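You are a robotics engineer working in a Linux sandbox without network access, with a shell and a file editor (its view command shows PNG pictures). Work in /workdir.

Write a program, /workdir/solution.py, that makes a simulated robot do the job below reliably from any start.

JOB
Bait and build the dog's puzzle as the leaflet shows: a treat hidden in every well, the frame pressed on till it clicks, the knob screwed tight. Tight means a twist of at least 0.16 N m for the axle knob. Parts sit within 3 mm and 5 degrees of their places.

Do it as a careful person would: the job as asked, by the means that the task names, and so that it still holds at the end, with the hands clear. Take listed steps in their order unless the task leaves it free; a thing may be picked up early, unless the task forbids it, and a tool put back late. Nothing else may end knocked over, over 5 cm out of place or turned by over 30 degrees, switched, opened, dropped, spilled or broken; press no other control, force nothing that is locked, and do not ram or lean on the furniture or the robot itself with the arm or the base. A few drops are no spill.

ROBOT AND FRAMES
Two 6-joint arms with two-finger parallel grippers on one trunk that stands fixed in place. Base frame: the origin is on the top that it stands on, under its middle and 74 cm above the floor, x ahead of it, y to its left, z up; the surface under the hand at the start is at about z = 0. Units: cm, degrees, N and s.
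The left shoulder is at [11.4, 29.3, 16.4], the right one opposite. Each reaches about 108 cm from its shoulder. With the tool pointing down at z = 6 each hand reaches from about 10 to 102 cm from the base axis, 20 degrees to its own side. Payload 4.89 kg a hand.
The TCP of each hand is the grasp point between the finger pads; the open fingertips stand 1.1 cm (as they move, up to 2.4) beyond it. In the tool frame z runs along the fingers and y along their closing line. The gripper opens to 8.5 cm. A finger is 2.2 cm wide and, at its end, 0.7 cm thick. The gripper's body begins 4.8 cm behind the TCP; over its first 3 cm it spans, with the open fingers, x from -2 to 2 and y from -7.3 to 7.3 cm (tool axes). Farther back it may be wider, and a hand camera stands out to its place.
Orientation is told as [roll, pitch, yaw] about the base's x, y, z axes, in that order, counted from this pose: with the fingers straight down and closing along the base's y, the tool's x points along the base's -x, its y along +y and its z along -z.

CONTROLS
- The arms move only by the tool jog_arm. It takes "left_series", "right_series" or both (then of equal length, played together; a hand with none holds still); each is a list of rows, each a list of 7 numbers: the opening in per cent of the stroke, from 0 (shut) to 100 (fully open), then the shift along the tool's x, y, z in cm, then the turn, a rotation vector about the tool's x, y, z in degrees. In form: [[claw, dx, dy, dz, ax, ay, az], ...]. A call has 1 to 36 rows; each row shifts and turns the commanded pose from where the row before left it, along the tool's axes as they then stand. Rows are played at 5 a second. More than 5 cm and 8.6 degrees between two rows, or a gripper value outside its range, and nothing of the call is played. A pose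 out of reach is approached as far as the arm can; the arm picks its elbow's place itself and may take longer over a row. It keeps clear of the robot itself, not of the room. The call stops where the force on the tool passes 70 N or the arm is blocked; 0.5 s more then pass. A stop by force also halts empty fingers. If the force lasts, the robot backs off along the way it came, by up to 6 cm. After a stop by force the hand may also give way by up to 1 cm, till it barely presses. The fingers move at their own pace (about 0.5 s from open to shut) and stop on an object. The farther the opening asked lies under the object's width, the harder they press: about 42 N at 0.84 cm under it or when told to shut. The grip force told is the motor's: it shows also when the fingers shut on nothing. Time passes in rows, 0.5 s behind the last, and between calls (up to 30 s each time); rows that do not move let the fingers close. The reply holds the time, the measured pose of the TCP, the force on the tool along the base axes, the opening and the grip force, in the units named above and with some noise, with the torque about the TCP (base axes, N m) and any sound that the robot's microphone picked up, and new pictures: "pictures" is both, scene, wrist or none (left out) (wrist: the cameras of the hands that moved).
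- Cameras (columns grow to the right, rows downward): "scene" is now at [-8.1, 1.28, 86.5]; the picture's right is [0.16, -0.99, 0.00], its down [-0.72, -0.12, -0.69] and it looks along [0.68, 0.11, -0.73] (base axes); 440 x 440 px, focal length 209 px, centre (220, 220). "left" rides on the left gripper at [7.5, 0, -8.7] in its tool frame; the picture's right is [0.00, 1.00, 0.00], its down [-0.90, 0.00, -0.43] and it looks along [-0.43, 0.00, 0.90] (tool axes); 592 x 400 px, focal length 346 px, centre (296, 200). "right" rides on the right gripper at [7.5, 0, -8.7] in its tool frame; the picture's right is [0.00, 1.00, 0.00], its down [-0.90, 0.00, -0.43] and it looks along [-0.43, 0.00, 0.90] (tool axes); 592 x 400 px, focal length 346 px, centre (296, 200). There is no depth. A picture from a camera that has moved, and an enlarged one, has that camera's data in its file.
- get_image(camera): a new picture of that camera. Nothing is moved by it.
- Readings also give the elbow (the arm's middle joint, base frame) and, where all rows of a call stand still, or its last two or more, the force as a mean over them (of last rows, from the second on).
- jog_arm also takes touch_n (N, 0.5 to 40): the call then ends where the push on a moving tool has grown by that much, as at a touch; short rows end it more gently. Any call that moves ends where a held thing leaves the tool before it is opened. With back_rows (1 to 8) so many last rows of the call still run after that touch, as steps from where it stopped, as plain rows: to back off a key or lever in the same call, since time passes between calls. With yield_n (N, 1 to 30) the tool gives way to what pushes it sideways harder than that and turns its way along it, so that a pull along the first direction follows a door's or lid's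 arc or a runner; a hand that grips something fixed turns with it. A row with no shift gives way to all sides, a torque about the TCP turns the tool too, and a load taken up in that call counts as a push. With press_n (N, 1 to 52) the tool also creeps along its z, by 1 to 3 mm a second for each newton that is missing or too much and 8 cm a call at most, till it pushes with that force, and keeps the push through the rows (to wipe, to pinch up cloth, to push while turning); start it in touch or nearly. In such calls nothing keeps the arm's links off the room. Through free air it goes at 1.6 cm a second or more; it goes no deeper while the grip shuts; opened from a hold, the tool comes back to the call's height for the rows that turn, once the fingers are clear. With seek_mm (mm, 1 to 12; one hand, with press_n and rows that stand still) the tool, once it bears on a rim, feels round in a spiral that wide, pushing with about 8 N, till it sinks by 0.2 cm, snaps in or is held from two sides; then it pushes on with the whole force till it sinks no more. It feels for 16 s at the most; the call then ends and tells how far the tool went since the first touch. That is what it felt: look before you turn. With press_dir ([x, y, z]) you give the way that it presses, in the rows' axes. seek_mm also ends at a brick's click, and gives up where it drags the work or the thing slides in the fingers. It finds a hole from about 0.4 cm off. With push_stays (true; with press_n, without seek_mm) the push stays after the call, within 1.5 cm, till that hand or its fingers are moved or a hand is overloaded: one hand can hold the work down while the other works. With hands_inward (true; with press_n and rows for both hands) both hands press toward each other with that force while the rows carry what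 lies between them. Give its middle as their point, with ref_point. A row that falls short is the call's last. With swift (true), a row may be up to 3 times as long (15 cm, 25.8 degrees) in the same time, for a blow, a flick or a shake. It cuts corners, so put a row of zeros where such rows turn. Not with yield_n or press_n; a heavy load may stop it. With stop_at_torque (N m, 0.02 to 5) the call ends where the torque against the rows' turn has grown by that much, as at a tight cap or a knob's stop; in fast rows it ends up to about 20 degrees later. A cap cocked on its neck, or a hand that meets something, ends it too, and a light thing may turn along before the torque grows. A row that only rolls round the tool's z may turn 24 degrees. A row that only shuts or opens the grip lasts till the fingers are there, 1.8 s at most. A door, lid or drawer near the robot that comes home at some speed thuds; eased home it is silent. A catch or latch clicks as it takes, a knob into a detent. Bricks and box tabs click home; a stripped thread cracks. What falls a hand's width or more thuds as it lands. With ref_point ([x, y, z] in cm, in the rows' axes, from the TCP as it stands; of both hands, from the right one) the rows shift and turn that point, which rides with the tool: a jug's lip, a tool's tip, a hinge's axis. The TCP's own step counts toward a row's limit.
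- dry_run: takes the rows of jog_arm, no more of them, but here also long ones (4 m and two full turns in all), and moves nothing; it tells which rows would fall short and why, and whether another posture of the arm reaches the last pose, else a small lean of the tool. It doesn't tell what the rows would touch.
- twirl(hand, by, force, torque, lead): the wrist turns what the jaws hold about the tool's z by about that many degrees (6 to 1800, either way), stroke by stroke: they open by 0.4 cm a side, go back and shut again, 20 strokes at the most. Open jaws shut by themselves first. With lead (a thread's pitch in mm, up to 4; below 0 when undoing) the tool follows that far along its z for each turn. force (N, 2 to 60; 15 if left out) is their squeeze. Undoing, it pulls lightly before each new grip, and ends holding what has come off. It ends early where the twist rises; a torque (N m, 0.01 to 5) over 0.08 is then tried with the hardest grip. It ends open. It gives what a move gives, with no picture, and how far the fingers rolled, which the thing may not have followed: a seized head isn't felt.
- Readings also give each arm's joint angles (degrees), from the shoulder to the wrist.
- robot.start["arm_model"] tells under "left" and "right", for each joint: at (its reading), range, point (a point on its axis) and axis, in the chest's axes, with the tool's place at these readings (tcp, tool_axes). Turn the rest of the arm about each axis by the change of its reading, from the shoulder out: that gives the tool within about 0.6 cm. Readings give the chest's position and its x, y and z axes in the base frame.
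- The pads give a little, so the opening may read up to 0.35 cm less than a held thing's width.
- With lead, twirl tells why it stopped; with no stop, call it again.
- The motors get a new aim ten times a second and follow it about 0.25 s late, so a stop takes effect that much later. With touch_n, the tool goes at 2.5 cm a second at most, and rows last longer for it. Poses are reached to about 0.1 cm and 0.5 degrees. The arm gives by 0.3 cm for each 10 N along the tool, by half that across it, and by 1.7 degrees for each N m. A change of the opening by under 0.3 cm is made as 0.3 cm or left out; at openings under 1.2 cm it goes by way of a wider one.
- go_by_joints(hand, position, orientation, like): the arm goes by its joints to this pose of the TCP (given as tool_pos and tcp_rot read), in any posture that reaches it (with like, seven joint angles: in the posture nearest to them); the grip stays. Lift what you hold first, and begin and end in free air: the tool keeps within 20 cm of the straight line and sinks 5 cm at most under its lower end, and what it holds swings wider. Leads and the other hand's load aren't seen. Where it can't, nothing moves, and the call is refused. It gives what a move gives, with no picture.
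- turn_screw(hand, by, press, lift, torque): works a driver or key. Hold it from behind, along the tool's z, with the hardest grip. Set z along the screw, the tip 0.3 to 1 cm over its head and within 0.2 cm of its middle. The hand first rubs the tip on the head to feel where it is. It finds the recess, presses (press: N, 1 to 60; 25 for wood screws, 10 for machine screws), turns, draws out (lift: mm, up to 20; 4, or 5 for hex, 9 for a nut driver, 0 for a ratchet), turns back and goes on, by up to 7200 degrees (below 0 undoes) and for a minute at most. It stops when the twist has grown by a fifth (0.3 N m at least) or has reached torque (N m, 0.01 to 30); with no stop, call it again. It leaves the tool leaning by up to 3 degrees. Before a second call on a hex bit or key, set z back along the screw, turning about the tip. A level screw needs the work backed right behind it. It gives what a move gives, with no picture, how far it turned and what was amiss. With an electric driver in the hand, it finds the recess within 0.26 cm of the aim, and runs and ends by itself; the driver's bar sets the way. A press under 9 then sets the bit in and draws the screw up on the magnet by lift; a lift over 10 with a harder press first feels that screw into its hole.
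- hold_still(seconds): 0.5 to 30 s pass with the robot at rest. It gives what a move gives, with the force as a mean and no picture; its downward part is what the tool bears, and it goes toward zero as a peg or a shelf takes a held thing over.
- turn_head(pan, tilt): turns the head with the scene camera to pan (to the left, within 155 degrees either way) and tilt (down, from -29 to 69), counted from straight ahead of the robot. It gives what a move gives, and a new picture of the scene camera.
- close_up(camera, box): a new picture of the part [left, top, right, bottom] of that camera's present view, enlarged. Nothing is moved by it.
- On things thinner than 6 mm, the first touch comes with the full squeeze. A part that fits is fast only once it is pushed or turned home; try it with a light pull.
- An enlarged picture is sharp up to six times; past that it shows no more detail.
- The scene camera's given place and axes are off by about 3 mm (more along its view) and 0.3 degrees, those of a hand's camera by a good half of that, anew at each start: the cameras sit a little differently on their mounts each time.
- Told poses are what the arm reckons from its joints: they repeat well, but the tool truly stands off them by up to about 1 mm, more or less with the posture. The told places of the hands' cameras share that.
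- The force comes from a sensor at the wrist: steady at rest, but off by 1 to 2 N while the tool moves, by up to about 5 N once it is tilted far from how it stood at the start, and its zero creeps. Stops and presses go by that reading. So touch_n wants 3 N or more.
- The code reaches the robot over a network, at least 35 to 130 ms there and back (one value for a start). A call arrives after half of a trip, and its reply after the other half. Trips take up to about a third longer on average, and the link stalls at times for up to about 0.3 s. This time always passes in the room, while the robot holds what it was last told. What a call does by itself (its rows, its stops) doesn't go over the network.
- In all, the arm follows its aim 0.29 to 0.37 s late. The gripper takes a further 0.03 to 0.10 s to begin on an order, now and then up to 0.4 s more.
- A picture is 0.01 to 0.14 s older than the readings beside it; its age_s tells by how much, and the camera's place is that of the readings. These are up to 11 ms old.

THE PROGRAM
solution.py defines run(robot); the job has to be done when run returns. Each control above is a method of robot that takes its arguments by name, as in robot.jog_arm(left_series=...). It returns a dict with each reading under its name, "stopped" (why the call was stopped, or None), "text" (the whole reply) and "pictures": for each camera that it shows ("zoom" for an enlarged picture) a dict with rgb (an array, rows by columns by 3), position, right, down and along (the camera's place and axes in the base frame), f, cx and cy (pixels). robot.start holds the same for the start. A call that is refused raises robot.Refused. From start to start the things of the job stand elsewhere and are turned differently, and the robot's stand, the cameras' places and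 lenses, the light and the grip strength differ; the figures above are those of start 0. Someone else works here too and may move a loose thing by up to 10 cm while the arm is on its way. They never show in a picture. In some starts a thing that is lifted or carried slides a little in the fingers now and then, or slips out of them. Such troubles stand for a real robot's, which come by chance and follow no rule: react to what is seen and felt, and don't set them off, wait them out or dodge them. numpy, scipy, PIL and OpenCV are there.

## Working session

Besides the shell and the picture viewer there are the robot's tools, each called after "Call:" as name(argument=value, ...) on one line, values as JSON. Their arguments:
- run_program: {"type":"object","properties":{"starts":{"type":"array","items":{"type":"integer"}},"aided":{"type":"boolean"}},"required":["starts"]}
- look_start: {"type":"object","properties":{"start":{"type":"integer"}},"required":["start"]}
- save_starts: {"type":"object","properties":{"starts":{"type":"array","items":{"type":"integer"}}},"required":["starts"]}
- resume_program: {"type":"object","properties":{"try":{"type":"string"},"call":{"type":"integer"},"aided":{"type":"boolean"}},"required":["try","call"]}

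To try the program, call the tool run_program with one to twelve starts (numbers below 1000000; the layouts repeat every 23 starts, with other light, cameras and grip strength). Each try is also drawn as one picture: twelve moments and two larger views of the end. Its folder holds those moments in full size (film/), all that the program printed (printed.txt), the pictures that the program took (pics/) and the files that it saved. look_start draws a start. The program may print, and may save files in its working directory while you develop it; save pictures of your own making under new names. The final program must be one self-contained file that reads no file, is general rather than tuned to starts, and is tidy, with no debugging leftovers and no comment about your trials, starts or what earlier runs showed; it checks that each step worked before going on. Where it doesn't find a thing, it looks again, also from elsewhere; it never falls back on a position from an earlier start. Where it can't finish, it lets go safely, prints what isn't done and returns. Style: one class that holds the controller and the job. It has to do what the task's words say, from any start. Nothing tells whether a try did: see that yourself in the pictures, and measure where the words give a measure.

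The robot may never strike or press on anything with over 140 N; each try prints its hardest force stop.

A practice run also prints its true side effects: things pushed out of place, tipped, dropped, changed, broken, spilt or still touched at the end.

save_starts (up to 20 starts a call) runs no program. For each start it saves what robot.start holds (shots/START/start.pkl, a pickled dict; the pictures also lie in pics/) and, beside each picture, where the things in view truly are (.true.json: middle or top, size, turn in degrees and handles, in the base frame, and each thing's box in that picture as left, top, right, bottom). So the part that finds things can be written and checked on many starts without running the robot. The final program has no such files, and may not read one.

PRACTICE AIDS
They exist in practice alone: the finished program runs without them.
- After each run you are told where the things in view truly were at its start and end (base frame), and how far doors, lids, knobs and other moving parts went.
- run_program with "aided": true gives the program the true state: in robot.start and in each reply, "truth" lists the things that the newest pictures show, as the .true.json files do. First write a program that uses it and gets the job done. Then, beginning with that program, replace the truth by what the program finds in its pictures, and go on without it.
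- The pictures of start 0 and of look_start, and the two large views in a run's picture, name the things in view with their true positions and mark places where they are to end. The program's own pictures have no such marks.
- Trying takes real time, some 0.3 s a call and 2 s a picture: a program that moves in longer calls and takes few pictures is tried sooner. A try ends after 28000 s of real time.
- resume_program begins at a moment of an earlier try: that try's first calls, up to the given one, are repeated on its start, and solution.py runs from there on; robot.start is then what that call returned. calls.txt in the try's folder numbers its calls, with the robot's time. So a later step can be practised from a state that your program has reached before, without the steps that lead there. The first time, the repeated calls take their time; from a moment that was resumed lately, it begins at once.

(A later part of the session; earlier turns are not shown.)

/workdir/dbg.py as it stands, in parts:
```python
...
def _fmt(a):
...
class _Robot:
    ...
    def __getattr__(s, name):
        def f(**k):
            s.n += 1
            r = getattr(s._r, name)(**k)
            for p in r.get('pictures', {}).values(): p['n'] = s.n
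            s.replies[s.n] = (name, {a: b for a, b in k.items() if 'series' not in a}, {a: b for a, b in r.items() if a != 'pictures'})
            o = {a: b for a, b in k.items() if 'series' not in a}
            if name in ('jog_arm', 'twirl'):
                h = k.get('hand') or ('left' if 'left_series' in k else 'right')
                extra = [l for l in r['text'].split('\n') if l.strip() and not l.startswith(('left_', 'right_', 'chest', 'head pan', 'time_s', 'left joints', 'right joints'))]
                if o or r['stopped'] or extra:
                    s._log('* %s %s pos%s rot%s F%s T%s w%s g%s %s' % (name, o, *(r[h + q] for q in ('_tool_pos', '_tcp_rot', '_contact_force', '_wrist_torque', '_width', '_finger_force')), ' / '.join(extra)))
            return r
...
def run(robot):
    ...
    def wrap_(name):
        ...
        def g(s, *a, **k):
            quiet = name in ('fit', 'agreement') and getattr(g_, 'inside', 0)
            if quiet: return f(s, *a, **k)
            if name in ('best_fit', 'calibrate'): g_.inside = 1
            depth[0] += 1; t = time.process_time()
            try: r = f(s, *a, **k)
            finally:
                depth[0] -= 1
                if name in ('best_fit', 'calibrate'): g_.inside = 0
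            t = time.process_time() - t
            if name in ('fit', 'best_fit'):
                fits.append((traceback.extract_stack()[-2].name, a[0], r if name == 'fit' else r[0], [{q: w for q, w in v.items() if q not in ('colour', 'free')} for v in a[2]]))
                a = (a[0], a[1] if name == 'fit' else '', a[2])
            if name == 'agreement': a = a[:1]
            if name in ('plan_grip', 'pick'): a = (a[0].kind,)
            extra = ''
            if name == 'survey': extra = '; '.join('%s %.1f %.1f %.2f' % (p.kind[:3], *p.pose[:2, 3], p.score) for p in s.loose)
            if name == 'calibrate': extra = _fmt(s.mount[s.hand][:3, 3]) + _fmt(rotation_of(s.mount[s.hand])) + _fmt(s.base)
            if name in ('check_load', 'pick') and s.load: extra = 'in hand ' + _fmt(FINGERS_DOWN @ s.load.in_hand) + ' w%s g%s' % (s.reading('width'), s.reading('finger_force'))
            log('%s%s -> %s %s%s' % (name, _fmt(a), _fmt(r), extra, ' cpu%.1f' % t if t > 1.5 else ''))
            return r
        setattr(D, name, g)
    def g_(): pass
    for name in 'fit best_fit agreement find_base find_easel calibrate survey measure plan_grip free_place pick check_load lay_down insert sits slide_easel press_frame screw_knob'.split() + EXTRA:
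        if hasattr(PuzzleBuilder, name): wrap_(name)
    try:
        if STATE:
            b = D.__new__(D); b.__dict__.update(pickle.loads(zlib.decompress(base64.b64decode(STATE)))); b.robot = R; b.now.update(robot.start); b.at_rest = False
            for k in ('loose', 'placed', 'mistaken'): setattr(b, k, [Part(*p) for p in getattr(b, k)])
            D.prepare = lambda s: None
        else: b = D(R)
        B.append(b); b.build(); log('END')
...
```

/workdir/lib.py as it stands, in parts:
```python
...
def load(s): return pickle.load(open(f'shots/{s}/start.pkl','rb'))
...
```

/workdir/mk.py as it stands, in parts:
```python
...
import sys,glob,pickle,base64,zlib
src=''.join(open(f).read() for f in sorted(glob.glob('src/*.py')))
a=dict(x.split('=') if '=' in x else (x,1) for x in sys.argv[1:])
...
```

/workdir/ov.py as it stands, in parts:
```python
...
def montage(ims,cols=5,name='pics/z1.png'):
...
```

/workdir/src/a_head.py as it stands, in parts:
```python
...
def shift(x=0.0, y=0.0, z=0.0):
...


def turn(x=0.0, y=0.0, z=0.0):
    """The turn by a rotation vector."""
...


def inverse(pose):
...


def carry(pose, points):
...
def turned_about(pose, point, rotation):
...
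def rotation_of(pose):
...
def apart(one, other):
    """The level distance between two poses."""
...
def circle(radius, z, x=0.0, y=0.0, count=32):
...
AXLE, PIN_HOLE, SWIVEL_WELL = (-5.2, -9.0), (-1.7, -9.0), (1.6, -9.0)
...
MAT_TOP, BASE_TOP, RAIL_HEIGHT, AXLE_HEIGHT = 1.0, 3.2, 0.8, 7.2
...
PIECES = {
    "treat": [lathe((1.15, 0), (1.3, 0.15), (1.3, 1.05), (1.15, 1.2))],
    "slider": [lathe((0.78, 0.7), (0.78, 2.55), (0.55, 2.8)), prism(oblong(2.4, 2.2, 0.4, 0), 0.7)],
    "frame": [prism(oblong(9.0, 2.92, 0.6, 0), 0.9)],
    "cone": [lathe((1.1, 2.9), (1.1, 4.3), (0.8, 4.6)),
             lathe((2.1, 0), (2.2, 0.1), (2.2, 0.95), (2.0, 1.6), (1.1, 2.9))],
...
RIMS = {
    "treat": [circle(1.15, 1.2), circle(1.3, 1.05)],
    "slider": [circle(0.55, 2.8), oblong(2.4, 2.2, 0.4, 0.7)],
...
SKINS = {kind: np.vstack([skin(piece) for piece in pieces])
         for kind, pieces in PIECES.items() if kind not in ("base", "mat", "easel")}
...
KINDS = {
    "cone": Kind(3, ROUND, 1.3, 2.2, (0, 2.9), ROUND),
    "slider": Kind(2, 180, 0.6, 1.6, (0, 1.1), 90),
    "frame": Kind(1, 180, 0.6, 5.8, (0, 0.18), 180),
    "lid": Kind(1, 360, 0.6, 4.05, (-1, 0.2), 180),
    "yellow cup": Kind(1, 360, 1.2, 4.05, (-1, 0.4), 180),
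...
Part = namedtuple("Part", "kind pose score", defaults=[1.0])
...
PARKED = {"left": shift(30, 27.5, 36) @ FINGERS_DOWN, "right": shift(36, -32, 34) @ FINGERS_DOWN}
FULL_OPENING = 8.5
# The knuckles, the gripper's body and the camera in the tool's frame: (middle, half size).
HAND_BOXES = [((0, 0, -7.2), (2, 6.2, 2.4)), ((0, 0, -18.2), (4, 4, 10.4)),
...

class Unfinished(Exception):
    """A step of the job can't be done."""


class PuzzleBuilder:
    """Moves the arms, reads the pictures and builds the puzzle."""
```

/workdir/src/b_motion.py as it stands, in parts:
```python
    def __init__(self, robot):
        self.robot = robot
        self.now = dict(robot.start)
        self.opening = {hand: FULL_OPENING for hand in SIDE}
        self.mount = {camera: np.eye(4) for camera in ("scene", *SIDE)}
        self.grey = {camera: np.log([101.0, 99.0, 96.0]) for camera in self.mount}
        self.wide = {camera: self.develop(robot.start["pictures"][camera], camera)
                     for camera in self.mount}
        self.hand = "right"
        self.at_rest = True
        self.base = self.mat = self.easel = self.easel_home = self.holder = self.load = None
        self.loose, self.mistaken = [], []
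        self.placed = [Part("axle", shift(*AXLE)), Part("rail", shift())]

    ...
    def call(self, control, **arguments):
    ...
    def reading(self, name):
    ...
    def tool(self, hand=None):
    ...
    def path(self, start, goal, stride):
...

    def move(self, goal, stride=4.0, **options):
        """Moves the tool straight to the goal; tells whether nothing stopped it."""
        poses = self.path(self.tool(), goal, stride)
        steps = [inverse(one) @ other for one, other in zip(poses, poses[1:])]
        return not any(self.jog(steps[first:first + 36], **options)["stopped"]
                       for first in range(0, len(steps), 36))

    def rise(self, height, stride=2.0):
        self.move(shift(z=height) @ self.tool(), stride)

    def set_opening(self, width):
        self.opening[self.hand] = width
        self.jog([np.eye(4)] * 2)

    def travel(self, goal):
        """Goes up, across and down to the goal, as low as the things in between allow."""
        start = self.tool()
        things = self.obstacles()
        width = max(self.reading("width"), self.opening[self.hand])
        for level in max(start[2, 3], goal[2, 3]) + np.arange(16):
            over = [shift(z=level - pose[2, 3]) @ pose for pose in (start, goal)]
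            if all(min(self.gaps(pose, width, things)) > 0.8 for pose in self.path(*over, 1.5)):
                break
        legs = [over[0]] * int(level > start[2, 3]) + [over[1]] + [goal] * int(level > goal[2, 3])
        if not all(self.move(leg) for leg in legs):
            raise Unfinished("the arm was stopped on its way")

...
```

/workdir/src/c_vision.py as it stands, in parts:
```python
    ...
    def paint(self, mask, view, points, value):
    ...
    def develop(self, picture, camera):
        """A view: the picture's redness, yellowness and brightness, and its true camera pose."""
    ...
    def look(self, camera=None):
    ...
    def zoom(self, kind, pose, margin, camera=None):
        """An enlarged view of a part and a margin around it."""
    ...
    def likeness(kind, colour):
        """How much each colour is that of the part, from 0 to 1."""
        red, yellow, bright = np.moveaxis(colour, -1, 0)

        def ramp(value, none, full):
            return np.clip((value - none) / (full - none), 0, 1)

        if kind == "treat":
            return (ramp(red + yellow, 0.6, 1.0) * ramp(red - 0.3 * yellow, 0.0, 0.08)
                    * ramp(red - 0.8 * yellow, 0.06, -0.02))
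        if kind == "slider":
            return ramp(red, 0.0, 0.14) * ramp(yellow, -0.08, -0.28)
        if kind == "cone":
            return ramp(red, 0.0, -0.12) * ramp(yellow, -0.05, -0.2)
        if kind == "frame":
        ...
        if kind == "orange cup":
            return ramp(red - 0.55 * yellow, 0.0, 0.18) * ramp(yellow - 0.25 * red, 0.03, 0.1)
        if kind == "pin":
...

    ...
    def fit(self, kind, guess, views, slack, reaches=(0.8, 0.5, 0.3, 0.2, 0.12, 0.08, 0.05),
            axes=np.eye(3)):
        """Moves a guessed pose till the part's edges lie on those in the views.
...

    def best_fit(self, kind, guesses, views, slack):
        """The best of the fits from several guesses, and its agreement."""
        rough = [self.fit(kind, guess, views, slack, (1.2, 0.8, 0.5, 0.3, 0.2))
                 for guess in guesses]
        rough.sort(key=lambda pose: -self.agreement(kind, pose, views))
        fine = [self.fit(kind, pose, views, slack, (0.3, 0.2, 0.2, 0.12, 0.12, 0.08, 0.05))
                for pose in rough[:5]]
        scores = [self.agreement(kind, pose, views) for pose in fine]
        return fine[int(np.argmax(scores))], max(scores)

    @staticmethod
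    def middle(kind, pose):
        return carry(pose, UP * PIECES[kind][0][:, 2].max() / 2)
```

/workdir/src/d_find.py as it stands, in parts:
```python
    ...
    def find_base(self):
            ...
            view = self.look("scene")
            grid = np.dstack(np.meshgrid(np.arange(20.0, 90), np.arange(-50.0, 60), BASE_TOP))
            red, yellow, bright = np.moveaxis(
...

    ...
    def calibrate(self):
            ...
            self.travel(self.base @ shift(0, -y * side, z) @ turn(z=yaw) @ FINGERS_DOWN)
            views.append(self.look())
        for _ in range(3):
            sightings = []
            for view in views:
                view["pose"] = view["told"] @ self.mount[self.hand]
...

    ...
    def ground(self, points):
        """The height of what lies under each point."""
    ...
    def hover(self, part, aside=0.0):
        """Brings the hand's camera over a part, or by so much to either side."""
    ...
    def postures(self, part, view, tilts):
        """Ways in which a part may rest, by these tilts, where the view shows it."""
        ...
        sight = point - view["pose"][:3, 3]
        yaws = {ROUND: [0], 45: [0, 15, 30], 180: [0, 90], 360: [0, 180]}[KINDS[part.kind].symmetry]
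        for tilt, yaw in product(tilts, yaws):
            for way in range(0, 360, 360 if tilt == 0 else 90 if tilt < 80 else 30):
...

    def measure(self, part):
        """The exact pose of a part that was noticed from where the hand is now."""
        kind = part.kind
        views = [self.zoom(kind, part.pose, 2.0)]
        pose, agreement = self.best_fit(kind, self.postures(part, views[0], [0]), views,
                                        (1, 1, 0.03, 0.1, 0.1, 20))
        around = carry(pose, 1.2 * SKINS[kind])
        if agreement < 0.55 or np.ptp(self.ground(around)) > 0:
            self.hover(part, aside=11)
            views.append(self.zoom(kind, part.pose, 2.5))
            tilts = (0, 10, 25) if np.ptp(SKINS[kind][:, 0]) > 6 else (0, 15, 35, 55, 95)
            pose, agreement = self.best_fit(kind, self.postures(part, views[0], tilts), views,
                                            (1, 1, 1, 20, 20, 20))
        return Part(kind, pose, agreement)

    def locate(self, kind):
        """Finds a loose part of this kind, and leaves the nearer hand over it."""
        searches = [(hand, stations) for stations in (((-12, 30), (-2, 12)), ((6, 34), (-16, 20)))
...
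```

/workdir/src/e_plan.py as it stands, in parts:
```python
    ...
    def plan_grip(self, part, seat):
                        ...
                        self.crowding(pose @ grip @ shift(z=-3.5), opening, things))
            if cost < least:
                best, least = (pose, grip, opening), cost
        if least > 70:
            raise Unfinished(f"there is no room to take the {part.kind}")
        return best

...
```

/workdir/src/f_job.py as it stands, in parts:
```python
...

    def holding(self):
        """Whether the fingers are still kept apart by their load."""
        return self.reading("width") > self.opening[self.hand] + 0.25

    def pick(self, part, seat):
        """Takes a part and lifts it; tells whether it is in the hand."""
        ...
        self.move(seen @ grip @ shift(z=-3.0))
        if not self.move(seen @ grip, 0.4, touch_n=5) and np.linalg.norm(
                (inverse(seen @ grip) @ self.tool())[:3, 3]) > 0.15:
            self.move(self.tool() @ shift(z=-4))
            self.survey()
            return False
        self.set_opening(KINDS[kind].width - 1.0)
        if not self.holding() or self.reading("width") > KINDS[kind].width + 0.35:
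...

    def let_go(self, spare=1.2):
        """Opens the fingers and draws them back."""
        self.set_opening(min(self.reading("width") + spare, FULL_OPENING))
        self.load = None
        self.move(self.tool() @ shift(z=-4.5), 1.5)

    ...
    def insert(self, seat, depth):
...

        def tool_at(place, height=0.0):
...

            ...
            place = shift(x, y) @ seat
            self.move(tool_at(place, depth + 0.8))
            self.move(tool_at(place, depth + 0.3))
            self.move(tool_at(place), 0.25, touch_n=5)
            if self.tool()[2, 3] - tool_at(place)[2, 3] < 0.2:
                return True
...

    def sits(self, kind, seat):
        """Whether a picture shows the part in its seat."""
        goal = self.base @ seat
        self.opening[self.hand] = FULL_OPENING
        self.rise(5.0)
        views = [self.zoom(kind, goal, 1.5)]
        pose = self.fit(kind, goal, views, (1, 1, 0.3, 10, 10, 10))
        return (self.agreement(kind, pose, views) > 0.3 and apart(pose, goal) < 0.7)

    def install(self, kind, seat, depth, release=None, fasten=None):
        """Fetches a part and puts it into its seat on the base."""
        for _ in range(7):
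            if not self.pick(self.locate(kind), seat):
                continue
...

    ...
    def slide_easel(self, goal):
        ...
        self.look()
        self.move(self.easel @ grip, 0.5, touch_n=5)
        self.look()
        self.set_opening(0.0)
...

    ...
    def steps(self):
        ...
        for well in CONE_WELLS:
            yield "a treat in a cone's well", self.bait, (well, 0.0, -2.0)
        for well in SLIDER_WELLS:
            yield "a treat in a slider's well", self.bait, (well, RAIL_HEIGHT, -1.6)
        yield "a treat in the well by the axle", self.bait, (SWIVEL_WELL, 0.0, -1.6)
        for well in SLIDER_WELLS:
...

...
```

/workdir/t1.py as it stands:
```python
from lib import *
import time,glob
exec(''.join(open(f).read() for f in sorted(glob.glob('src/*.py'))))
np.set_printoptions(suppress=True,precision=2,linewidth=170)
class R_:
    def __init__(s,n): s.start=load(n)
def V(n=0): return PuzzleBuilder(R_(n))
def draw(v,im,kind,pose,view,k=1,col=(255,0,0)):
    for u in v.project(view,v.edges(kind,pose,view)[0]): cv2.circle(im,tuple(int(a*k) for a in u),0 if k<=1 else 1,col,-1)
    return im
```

View /workdir/pics/z1.png

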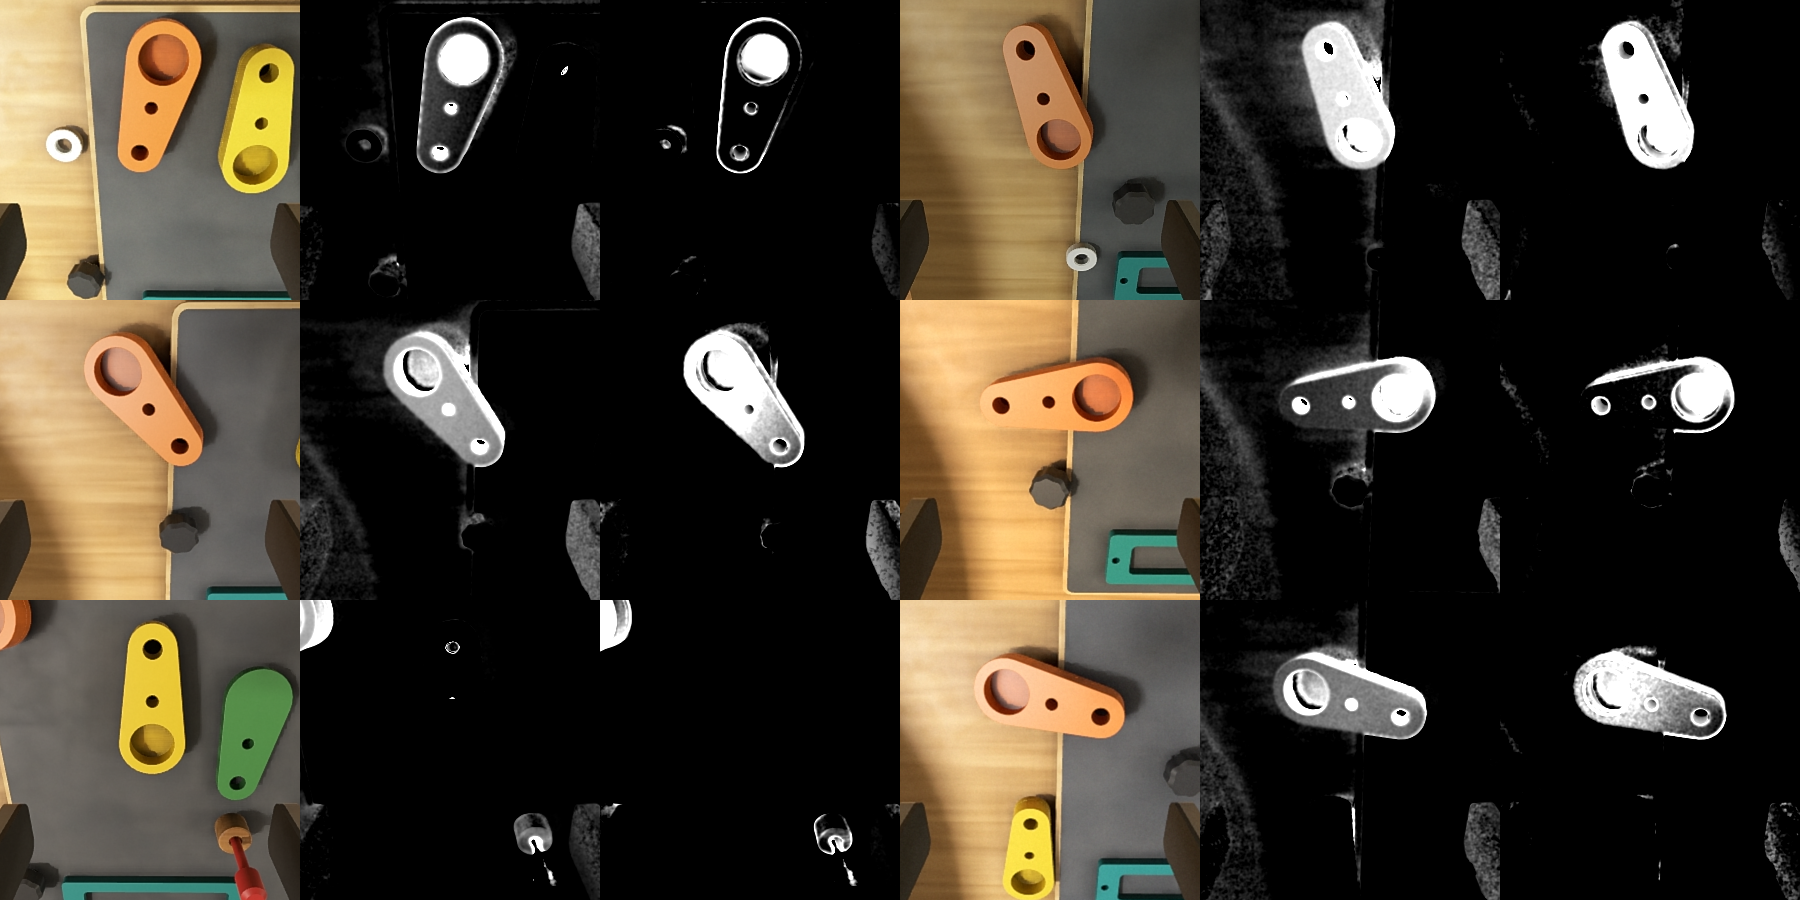

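```bash
cd /workdir && cat > t11.py <<'EOF'
from ov import *
from scipy.optimize import minimize
CAL=pickle.load(open('cal.pkl','rb'))
def ramp(value, none, full): return np.clip((value - none) / (full - none), 0, 1)
P=[];Q=[];W=[]; rng=np.random.default_rng(0)
for s in (1,3,12,14,19,21):
    D=pickle.load(open(f'runs/009_start{s}/data.pkl','rb')); v=V(s); v.mat=shift(*D['B']+[3,0,1])
    h,t,ps=[p for p in D['parts'] if p[1]['name']=='swivel cup'][int(s==19)]
    v.mount[h],v.grey[h],v.base=CAL[s,h]
    for p in ps:
        v.now=p['read']; w=v.develop(p,h)
        if p is ps[0]:
            pose,a=v.best_fit('orange cup',[shift(*t['centre'])@turn(z=y)@shift(-.3,0,-1) for y in range(0,360,15)],[w],(1,1,1,20,20,20)); print(s,a); W.append((p,w))
        m=np.zeros_like(w['free']); v.paint(m,w,carry(pose,PIECES['orange cup'][0]),1)
        i=cv2.erode(m,np.ones((7,7)))>0; o=(cv2.dilate(m,np.ones((9,9)))==0)&(w['free']>0)
        P.append(rng.choice(w['colour'][i],600)); Q.append(rng.choice(w['colour'][o],3000))
        if p is ps[0]: print('  cup',np.median(w['colour'][i],0))
P=np.vstack(P);Q=np.vstack(Q); Q=Q[(Q[:,1]>.25*Q[:,0]+.08)]
f=lambda x,C:(C[:,0]-x[0]*C[:,1]+x[1]*C[:,2]-x[2])/x[3]
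r=minimize(lambda x:np.logaddexp(0,-f(x,P)).mean()+np.logaddexp(0,f(x,Q)).mean(),[.5,0,0,.05],method='Nelder-Mead'); print(r.x,r.fun,(f(r.x,P)>0).mean(),(f(r.x,Q)>0).mean())
ims=[];g=lambda a:np.dstack([a*255]*3).astype(np.uint8)
for p,w in W:
    red,yellow,bright=np.moveaxis(w['colour'],-1,0); x=r.x
    like=ramp(red-x[0]*yellow+x[1]*bright,x[2]-.05,x[2]+.07)*ramp(yellow - 0.25 * red, 0.03, 0.1)
    ims+=[g(like)]
montage(ims,3)
EOF
python3 t11.py
```

```text
1 0.7512966750451403
  cup [0.38 0.61 0.34]
3 0.8859898101551982
  cup [0.38 0.33 0.41]
12 0.8663995072746036
  cup [0.32 0.34 0.52]
14 0.7454833519877346
  cup [0.31 0.38 0.5 ]
19 0.8419098888189307
  cup [0.36 0.36 0.55]
21 0.8036500746097731
  cup [0.29 0.34 0.55]
[0.28 0.19 0.24 0.02] 0.27990597389140415 0.9502777777777778 0.057932289984437856
```

View /workdir/pics/z1.png

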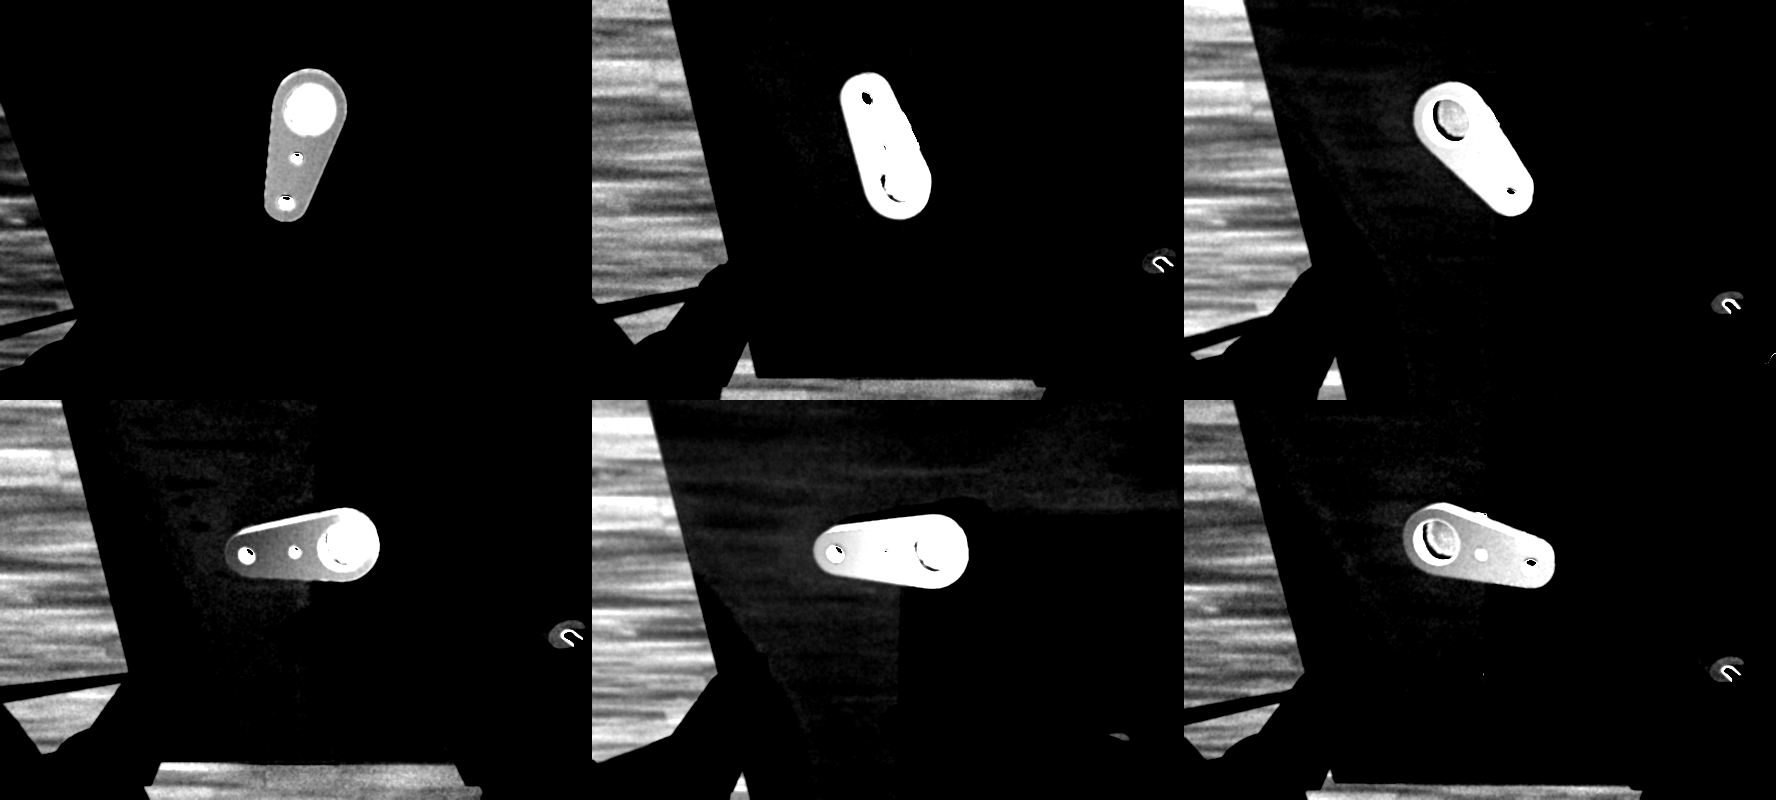

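```bash
cd /workdir && cat > ed.py <<'EOF'
import re,glob
def sub(a,b):
    hits=[f for f in glob.glob('src/*.py') if a in open(f).read()]
    assert len(hits)==1 and open(hits[0]).read().count(a)==1,(hits,a)
    s=open(hits[0]).read(); open(hits[0],'w').write(s.replace(a,b))
def method(name,new):
    """replace a whole method (with decorator)"""
    for f in glob.glob('src/*.py'):
        s=open(f).read()
        m=re.search(r'(    @staticmethod\n)?    def %s\(.*?(?=\n    @staticmethod|\n    def |\n    # -----|\n\ndef |\n\Z)'%name,s,re.S)
        if m:
            open(f,'w').write(s[:m.start()]+new.strip('\n')+'\n'+s[m.end():] if new.strip() else s[:m.start()]+s[m.end()+1:]); return
    raise KeyError(name)
EOF
python3 - <<'EOF'
from ed import *
sub('''return ramp(red - 0.55 * yellow, 0.0, 0.18) * ramp(yellow - 0.25 * red, 0.03, 0.1)''','''return (ramp(red - 0.28 * yellow + 0.19 * bright, 0.18, 0.31)
                    * ramp(yellow - 0.25 * red, 0.03, 0.1))''')
sub('[circle(1.15, 1.2), circle(1.3, 1.05)]','[circle(1.3, 1.05)]')
sub('np.arange(20.0, 90), np.arange(-50.0, 60)','np.arange(20.0, 85), np.arange(-42.0, 43)')
method('best_fit','''
    def best_fit(self, kind, guesses, views, slack):
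        """The best of the fits from several guesses, and its agreement."""
        def merit(pose):
            lowest = carry(pose, np.vstack(PIECES[kind]))[:, 2].min()
            return self.agreement(kind, pose, views) + min(lowest + 0.3, 0)

        rough = [self.fit(kind, guess, views, slack, (1.2, 0.8, 0.5, 0.3, 0.2))
                 for guess in guesses]
        best = max((self.fit(kind, pose, views, slack, (0.3, 0.2, 0.2, 0.12, 0.12, 0.08, 0.05))
                    for pose in sorted(rough, key=merit)[-5:]), key=merit)
        return best, merit(best)
''')
sub('180: [0, 90], 360: [0, 180]}[KINDS[part.kind].symmetry]','180: [0, 90],\n                360: [-15, 15, 165, 195]}[KINDS[part.kind].symmetry]')
method('measure','''
    def measure(self, part):
        """The exact pose of a part that was noticed from where the hand is now."""
        kind, level = part.kind, (1, 1, 0.03, 0.1, 0.1, 20)
        views = [self.zoom(kind, part.pose, 2.0)]
        pose, agreement = self.best_fit(kind, self.postures(part, views[0], [0]), views, level)
        around = carry(pose, 1.2 * SKINS[kind])
        if agreement > (0.6 if np.ptp(self.ground(around)) == 0 else 0.75):
            return Part(kind, pose, agreement)
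        self.hover(part, aside=11)
        views.append(self.zoom(kind, part.pose, 2.5))
        flat = Part(kind, *self.best_fit(kind, self.postures(part, views[0], [0]), views, level))
        tilts = (0, 15) if np.ptp(SKINS[kind][:, 0]) > 6 else (0, 15, 35, 55, 95)
        leaning = Part(kind, *self.best_fit(kind, self.postures(part, views[0], tilts), views,
                                            (1, 1, 1, 20, 20, 20)))
        return leaning if leaning.score > flat.score + 0.1 else flat
''')
sub('''class Unfinished(Exception):
    """A step of the job can't be done."""
''','''class Unfinished(Exception):
    """A step of the job can't be done."""


class Setback(Unfinished):
    """An attempt has failed, and another one may do better."""
''')
sub('raise Unfinished("the arm was stopped on its way")','raise Setback("the arm was stopped on its way")')
sub('raise Unfinished(f"there is no room to take the {part.kind}")','raise Setback(f"there is no room to take the {part.kind}")')
method('jog','''
    def series(self, steps):
        claw = 100 * float(np.clip(self.opening[self.hand] / FULL_OPENING, 0, 1))
        return {self.hand + "_series":
                [[claw, *step[:3, 3].tolist(), *rotation_of(step).tolist()] for step in steps]}

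    def jog(self, steps, **options):
        reply = self.call("jog_arm", **self.series(steps), **options)
        if self.load and not self.holding():
            raise Setback(f"the {self.load.kind} has slipped from the fingers")
        return reply

    def steps_to(self, goal, stride):
        poses = self.path(self.tool(), goal, stride)
        return [inverse(one) @ other for one, other in zip(poses, poses[1:])]

    def reaches(self, goal):
        text = self.robot.dry_run(**self.series(self.steps_to(goal, 5.0)[:36]))["text"]
        return True
''')
method('move','''
    def move(self, goal, stride=4.0, **options):
        """Moves the tool straight to the goal; tells whether it got there."""
        steps = self.steps_to(goal, stride)
        for first in range(0, len(steps), 36):
            if self.jog(steps[first:first + 36], **options)["stopped"]:
                break
        miss = inverse(goal) @ self.tool()
        return np.linalg.norm(miss[:3, 3]) < 0.8 and np.linalg.norm(rotation_of(miss)) < 3

    def settle(self, goal):
        """Comes to the goal repeatedly by the same run-up, which takes out the motors' play."""
        away = inverse(goal) @ shift(0.4, 0.4, 0.7) @ turned_about(goal, goal[:3, 3], [1.5] * 3)
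        for _ in range(4):
            miss = inverse(self.tool()) @ goal
            if np.linalg.norm(miss[:2, 3]) < 0.02 and np.abs(rotation_of(miss)).max() < 0.13:
                break
            self.jog([miss @ away, np.eye(4), np.eye(4), inverse(away), np.eye(4)])
''')
method('holding','''
    def holding(self):
        """Whether something keeps the fingers apart."""
        return self.reading("finger_force") > 1.2 and self.reading("width") > 0.1
''')
sub('self.set_opening(KINDS[kind].width - 1.0)','self.set_opening(KINDS[kind].width - (SOFT_SQUEEZE if kind == "treat" else FIRM_SQUEEZE))')
sub('FULL_OPENING = 8.5\n','FULL_OPENING, FIRM_SQUEEZE, SOFT_SQUEEZE = 8.5, 1.0, 0.33\n')
sub('''        if not self.move(seen @ grip, 0.4, touch_n=5) and np.linalg.norm(
                (inverse(seen @ grip) @ self.tool())[:3, 3]) > 0.15:
''','''        self.move(seen @ grip, 0.4, touch_n=5)
        if (inverse(seen @ grip) @ self.tool())[2, 3] < -0.25:
''')
sub('''        self.set_opening(min(self.reading("width") + spare, FULL_OPENING))
        self.load = None
''','''        self.load = None
        self.set_opening(min(self.reading("width") + spare, FULL_OPENING))
''')
sub('''            if cost < least:
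''','''            if cost < least and self.reaches(pose @ grip):
''')
sub('''        self.look()
        self.move(self.easel @ grip, 0.5, touch_n=5)
        self.look()
''','''        self.move(self.easel @ grip, 0.5, touch_n=5)
''')
sub('''            self.move(tool_at(place, depth + 0.8))
            self.move(tool_at(place, depth + 0.3))
            self.move(tool_at(place), 0.25, touch_n=5)
''','''            self.settle(tool_at(place, depth + 0.4))
            self.move(shift(z=-depth - 0.4) @ self.tool(), 0.25, touch_n=5)
''')
method('sits','''
    def sits(self, kind, seat):
        """Whether a picture shows the part in its seat."""
        goal = self.base @ seat
        self.opening[self.hand] = FULL_OPENING
        self.rise(5.0)
        views = [self.zoom(kind, goal, 1.5)]
        pose = self.fit(kind, goal, views, (1, 1, 0.3, 10, 10, 10))
        return (self.agreement(kind, pose, views) > 0.3 and apart(pose, goal) < 0.7)
''')
sub('(well, 0.0, -2.0)','(well, 0.0, -1.4)'); sub('(well, RAIL_HEIGHT, -1.6)','(well, RAIL_HEIGHT, -1.4)'); sub('(SWIVEL_WELL, 0.0, -1.6)','(SWIVEL_WELL, 0.0, -1.4)')
sub("for _ in range(7):\n            if not self.pick","for _ in range(3):\n            if not self.pick")
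s=open('dbg.py').read()
s=s.replace("            if name in ('jog_arm', 'twirl'):","            if name == 'dry_run': s._log('* dry ' + str({a: b for a, b in r.items()})[:600])\n            if name in ('jog_arm', 'twirl'):")
s=s.replace("press_frame screw_knob'","press_frame screw_knob settle'").replace("            if name == 'calibrate': extra","            if name == 'settle': m = inverse(a[0]) @ s.tool(); extra = _fmt(m[:3, 3]) + _fmt(rotation_of(m))\n            if name == 'calibrate': extra")
open('dbg.py','w').write(s)
EOF
python3 t9.py | grep -E "orange|treat|cone|pin"; python3 mk.py only=5,6,7,8,9,12,13,14,16,17,18,19
```

```text
orange cup 1:s0.63 a0.90/0.90 t0/1 dz0.01 | 3:s0.71 a0.30/0.81 t11/12 dz-0.07 | 12:s0.62 a0.30/0.82 t10/11 dz-0.01 | 14:s0.56 a0.29/0.81 t9/9 dz-0.03 | 19:s0.68 a0.44/0.80 t9/9 dz-0.16 | 21:s0.61 a0.37/0.31 t10/27 dz1.04
pin 1:s0.87 a0.74/0.75 t0/2 dz-0.06 | 3:s0.86 a0.73/0.73 t0/3 dz0.03 | 12:s0.85 a0.74/0.76 t0/2 dz-0.02 | 14:s0.90 a0.72/0.75 t0/3 dz0.03 | 19:s0.85 a0.72/0.76 t0/3 dz-0.02 | 21:s0.86 a0.72/0.74 t0/3 dz0.06
cone 1:s0.90 a0.31/0.73 t28/28 dz0.00 | 3:s0.76 a0.23/0.89 t46/46 dz-0.02 | 12:s0.83 a0.82/0.82 t0/0 dz-0.00 | 12:s0.87 a0.43/0.49 t16/12 dz-0.38 | 14:s0.86 a0.84/0.80 t0/0 dz-0.02 | 19:s0.84 a0.86/0.81 t0/0 dz-0.04 | 21:s0.86 a0.86/0.86 t0/0 dz0.00
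treat 1:s0.58 a0.27/0.51 t90/109 dz0.13 | 1:s0.76 a0.62/0.94 t33/151 dz0.11 | 1:s0.72 a0.41/0.85 t52/131 dz-0.16 | 1:s0.72 a0.41/0.97 t50/131 dz-0.17 | 3:s0.80 a0.96/0.73 t0/12 dz0.11 | 12:s0.77 a0.94/0.74 t0/11 dz0.05 | 14:s0.78 a0.94/0.75 t0/15 dz0.17 | 14:s0.50 a0.28/0.83 t93/87 dz-0.13 | 14:s0.75 a0.57/0.95 t42/139 dz-0.13 | 14:s0.50 a0.29/0.81 t92/92 dz-0.28 | 14:s0.51 a0.29/0.82 t92/92 dz-0.14 | 14:s0.52 a0.29/0.84 t92/92 dz-0.18 | 14:s0.51 a0.27/0.85 t91/86 dz-0.02 | 19:s0.80 a0.95/0.72 t0/15 dz0.23 | 19:s0.68 a0.51/0.92 t32/32 dz-0.06 | 21:s0.74 a0.96/0.71 t0/13 dz0.14
```

Call:
run_program(starts=[2,4,8])

```text
start 2: the program ran to its end; ended at 593 s after 435 calls; force stops 0; side effects: none; picture: runs/012_start2/film.png
truly, at the start (base frame, cm): swivel cup middle [40.3, -42.1, 2.0], turned 81.0 degrees; swivel cup middle [43.8, -32.5, 2.0], turned 90.0 degrees; swivel lid middle [43.8, -24.5, 1.5], turned 90.0 degrees; spacer ring middle [55.7, -44.9, 1.4], turned -2.0 degrees; lock pin middle [55.5, -25.5, 5.1], turned 90.0 degrees; puzzle slider middle [49.5, 22.0, 2.4], turned 90.0 degrees; puzzle slider middle [42.4, 35.1, 2.4], turned 124.0 degrees; hiding cone middle [36.1, 11.5, 3.3], turned 135.0 degrees; hiding cone middle [37.5, 22.2, 3.3], turned 35.0 degrees; hiding cone middle [34.6, 37.4, 2.9], turned -94.0 degrees; round dog treat middle [57.8, 18.0, 1.6], turned 90.0 degrees; round dog treat middle [57.8, 36.0, 1.6], turned 90.0 degrees; round dog treat middle [70.3, 41.9, 1.1], turned 15.0 degrees; round dog treat middle [64.4, 30.3, 1.6], turned 90.0 degrees; axle knob middle [65.4, -44.9, 2.1], turned -126.0 degrees; slider frame middle [64.5, -32.0, 1.5], turned 180.0 degrees
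truly, at the end (base frame, cm): swivel cup middle [48.5, -11.1, 4.2], turned 89.0 degrees; swivel cup middle [48.5, -11.1, 6.2], turned 87.0 degrees; swivel lid middle [48.5, -11.1, 7.7], turned 87.0 degrees; spacer ring middle [44.8, -11.0, 8.6], turned 44.0 degrees; lock pin middle [48.2, -11.1, 6.3], turned 104.0 degrees; puzzle slider middle [44.9, -2.0, 4.6], turned 90.0 degrees; puzzle slider middle [54.9, -2.1, 4.6], turned 90.0 degrees; hiding cone middle [55.8, 6.2, 4.8], turned 120.0 degrees; hiding cone middle [37.5, 22.2, 3.3], turned 35.0 degrees; hiding cone middle [34.5, 37.4, 2.9], turned -94.0 degrees; round dog treat middle [51.5, -11.3, 4.4], turned 174.0 degrees; axle knob middle [44.7, -11.0, 10.6], turned -58.0 degrees; slider frame middle [50.0, -2.0, 4.4], turned -90.0 degrees; dog puzzle leaflet middle [19.6, 1.0, 13.3], turned 83.0 degrees

start 4: the program ran to its end; ended at 172 s after 139 calls; force stops 0; side effects: none; picture: runs/012_start4/film.png
truly, at the start (base frame, cm): swivel cup middle [46.8, -28.7, 2.0], turned -89.0 degrees; swivel cup middle [38.8, -17.5, 2.0], turned 90.0 degrees; swivel lid middle [38.8, -9.5, 1.5], turned 90.0 degrees; spacer ring middle [34.3, -23.8, 1.4], turned 47.0 degrees; lock pin middle [50.5, -10.5, 5.1], turned 90.0 degrees; puzzle slider middle [28.8, 44.2, 2.0], turned -132.0 degrees; puzzle slider middle [44.5, 46.5, 2.4], turned 90.0 degrees; hiding cone middle [36.0, 34.0, 3.3], turned 90.0 degrees; hiding cone middle [41.7, 40.4, 3.3], turned -178.0 degrees; hiding cone middle [29.7, 52.6, 3.0], turned -151.0 degrees; round dog treat middle [48.0, 33.6, 1.6], turned -167.0 degrees; round dog treat middle [52.5, 39.0, 1.6], turned 90.0 degrees; round dog treat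 middle [43.5, 52.8, 1.6], turned -132.0 degrees; round dog treat middle [52.8, 51.0, 1.6], turned 90.0 degrees; round dog treat middle [58.1, 12.5, 1.6], turned -6.0 degrees; round dog treat middle [58.8, 39.3, 1.6], turned 90.0 degrees
truly, at the end (base frame, cm): swivel cup middle [46.8, -28.7, 2.0], turned -89.0 degrees; swivel cup middle [38.8, -17.5, 2.0], turned 90.0 degrees; swivel lid middle [38.8, -9.5, 1.5], turned 90.0 degrees; spacer ring middle [34.3, -23.8, 1.4], turned 47.0 degrees; lock pin middle [50.5, -10.5, 5.1], turned 90.0 degrees; puzzle slider middle [28.8, 44.2, 2.0], turned -132.0 degrees; puzzle slider middle [40.0, 13.0, 4.6], turned 90.0 degrees; hiding cone middle [36.0, 34.0, 3.3], turned 90.0 degrees; hiding cone middle [41.7, 40.4, 3.3], turned -178.0 degrees; hiding cone middle [29.7, 52.6, 3.0], turned -151.0 degrees; round dog treat middle [46.6, 4.1, 2.4], turned 162.0 degrees; round dog treat middle [43.5, 52.8, 1.6], turned -132.0 degrees; axle knob middle [56.5, -29.4, 2.1], turned 87.0 degrees; slider frame middle [59.5, -17.0, 1.5], turned 180.0 degrees; dog puzzle base middle [45.0, 13.0, 5.7], turned 90.0 degrees; dog puzzle leaflet middle [18.5, 0.9, 13.3], turned 89.0 degrees
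Stopped: the arm was stopped on its way. Not done: a slider over its well; the frame; a cone over its well; the orange cup; a treat in the orange cup; the yellow cup; the lid; the spacer ring; the knob; the lock pin.

start 8: the program ran to its end; ended at 871 s after 614 calls; force stops 0; side effects: none; picture: runs/012_start8/film.png
truly, at the start (base frame, cm): swivel cup middle [39.8, -35.9, 1.9], turned 156.0 degrees; swivel cup middle [38.9, -22.8, 2.0], turned 106.0 degrees; swivel lid middle [43.8, -14.5, 1.5], turned 90.0 degrees; spacer ring middle [48.1, -25.3, 1.4], turned 4.0 degrees; lock pin middle [55.5, -15.5, 5.1], turned 90.0 degrees; puzzle slider middle [43.1, 49.4, 2.4], turned -173.0 degrees; puzzle slider middle [50.8, 41.7, 2.4], turned 2.0 degrees; hiding cone middle [40.4, 31.2, 3.3], turned -176.0 degrees; hiding cone middle [33.9, 41.5, 2.8], turned 4.0 degrees; hiding cone middle [55.0, 49.1, 3.3], turned 179.0 degrees; round dog treat middle [67.2, 27.7, 1.6], turned 6.0 degrees; round dog treat middle [51.8, 33.1, 1.6], turned 70.0 degrees; round dog treat middle [34.1, 49.1, 0.6], turned -172.0 degrees; round dog treat middle [41.3, 39.6, 1.6], turned -2.0 degrees; round dog treat middle [53.0, 27.8, 1.6], turned 85.0 degrees; round dog treat middle [63.8, 34.3, 1.6], turned 90.0 degrees
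truly, at the end (base frame, cm): swivel cup middle [48.6, -1.1, 4.2], turned 90.0 degrees; swivel cup middle [48.6, -1.1, 6.2], turned 90.0 degrees; swivel lid middle [48.6, -1.1, 7.7], turned 90.0 degrees; spacer ring middle [44.8, -1.1, 8.6], turned 34.0 degrees; lock pin middle [48.3, -1.1, 6.3], turned 105.0 degrees; puzzle slider middle [55.0, 8.0, 4.6], turned 90.0 degrees; puzzle slider middle [45.0, 8.0, 4.6], turned -90.0 degrees; hiding cone middle [55.8, 16.1, 4.8], turned 170.0 degrees; hiding cone middle [33.9, 41.5, 2.8], turned 4.0 degrees; hiding cone middle [55.0, 49.1, 3.3], turned 179.0 degrees; round dog treat middle [67.2, 27.7, 1.6], turned 6.0 degrees; round dog treat middle [51.6, -1.1, 4.4], turned 41.0 degrees; round dog treat middle [34.1, 49.1, 0.6], turned -172.0 degrees; round dog treat middle [41.3, 39.6, 1.6], turned -2.0 degrees; round dog treat middle [63.8, 34.3, 1.6], turned 90.0 degrees; axle knob middle [44.8, -1.0, 10.6], turned -3.0 degrees
```

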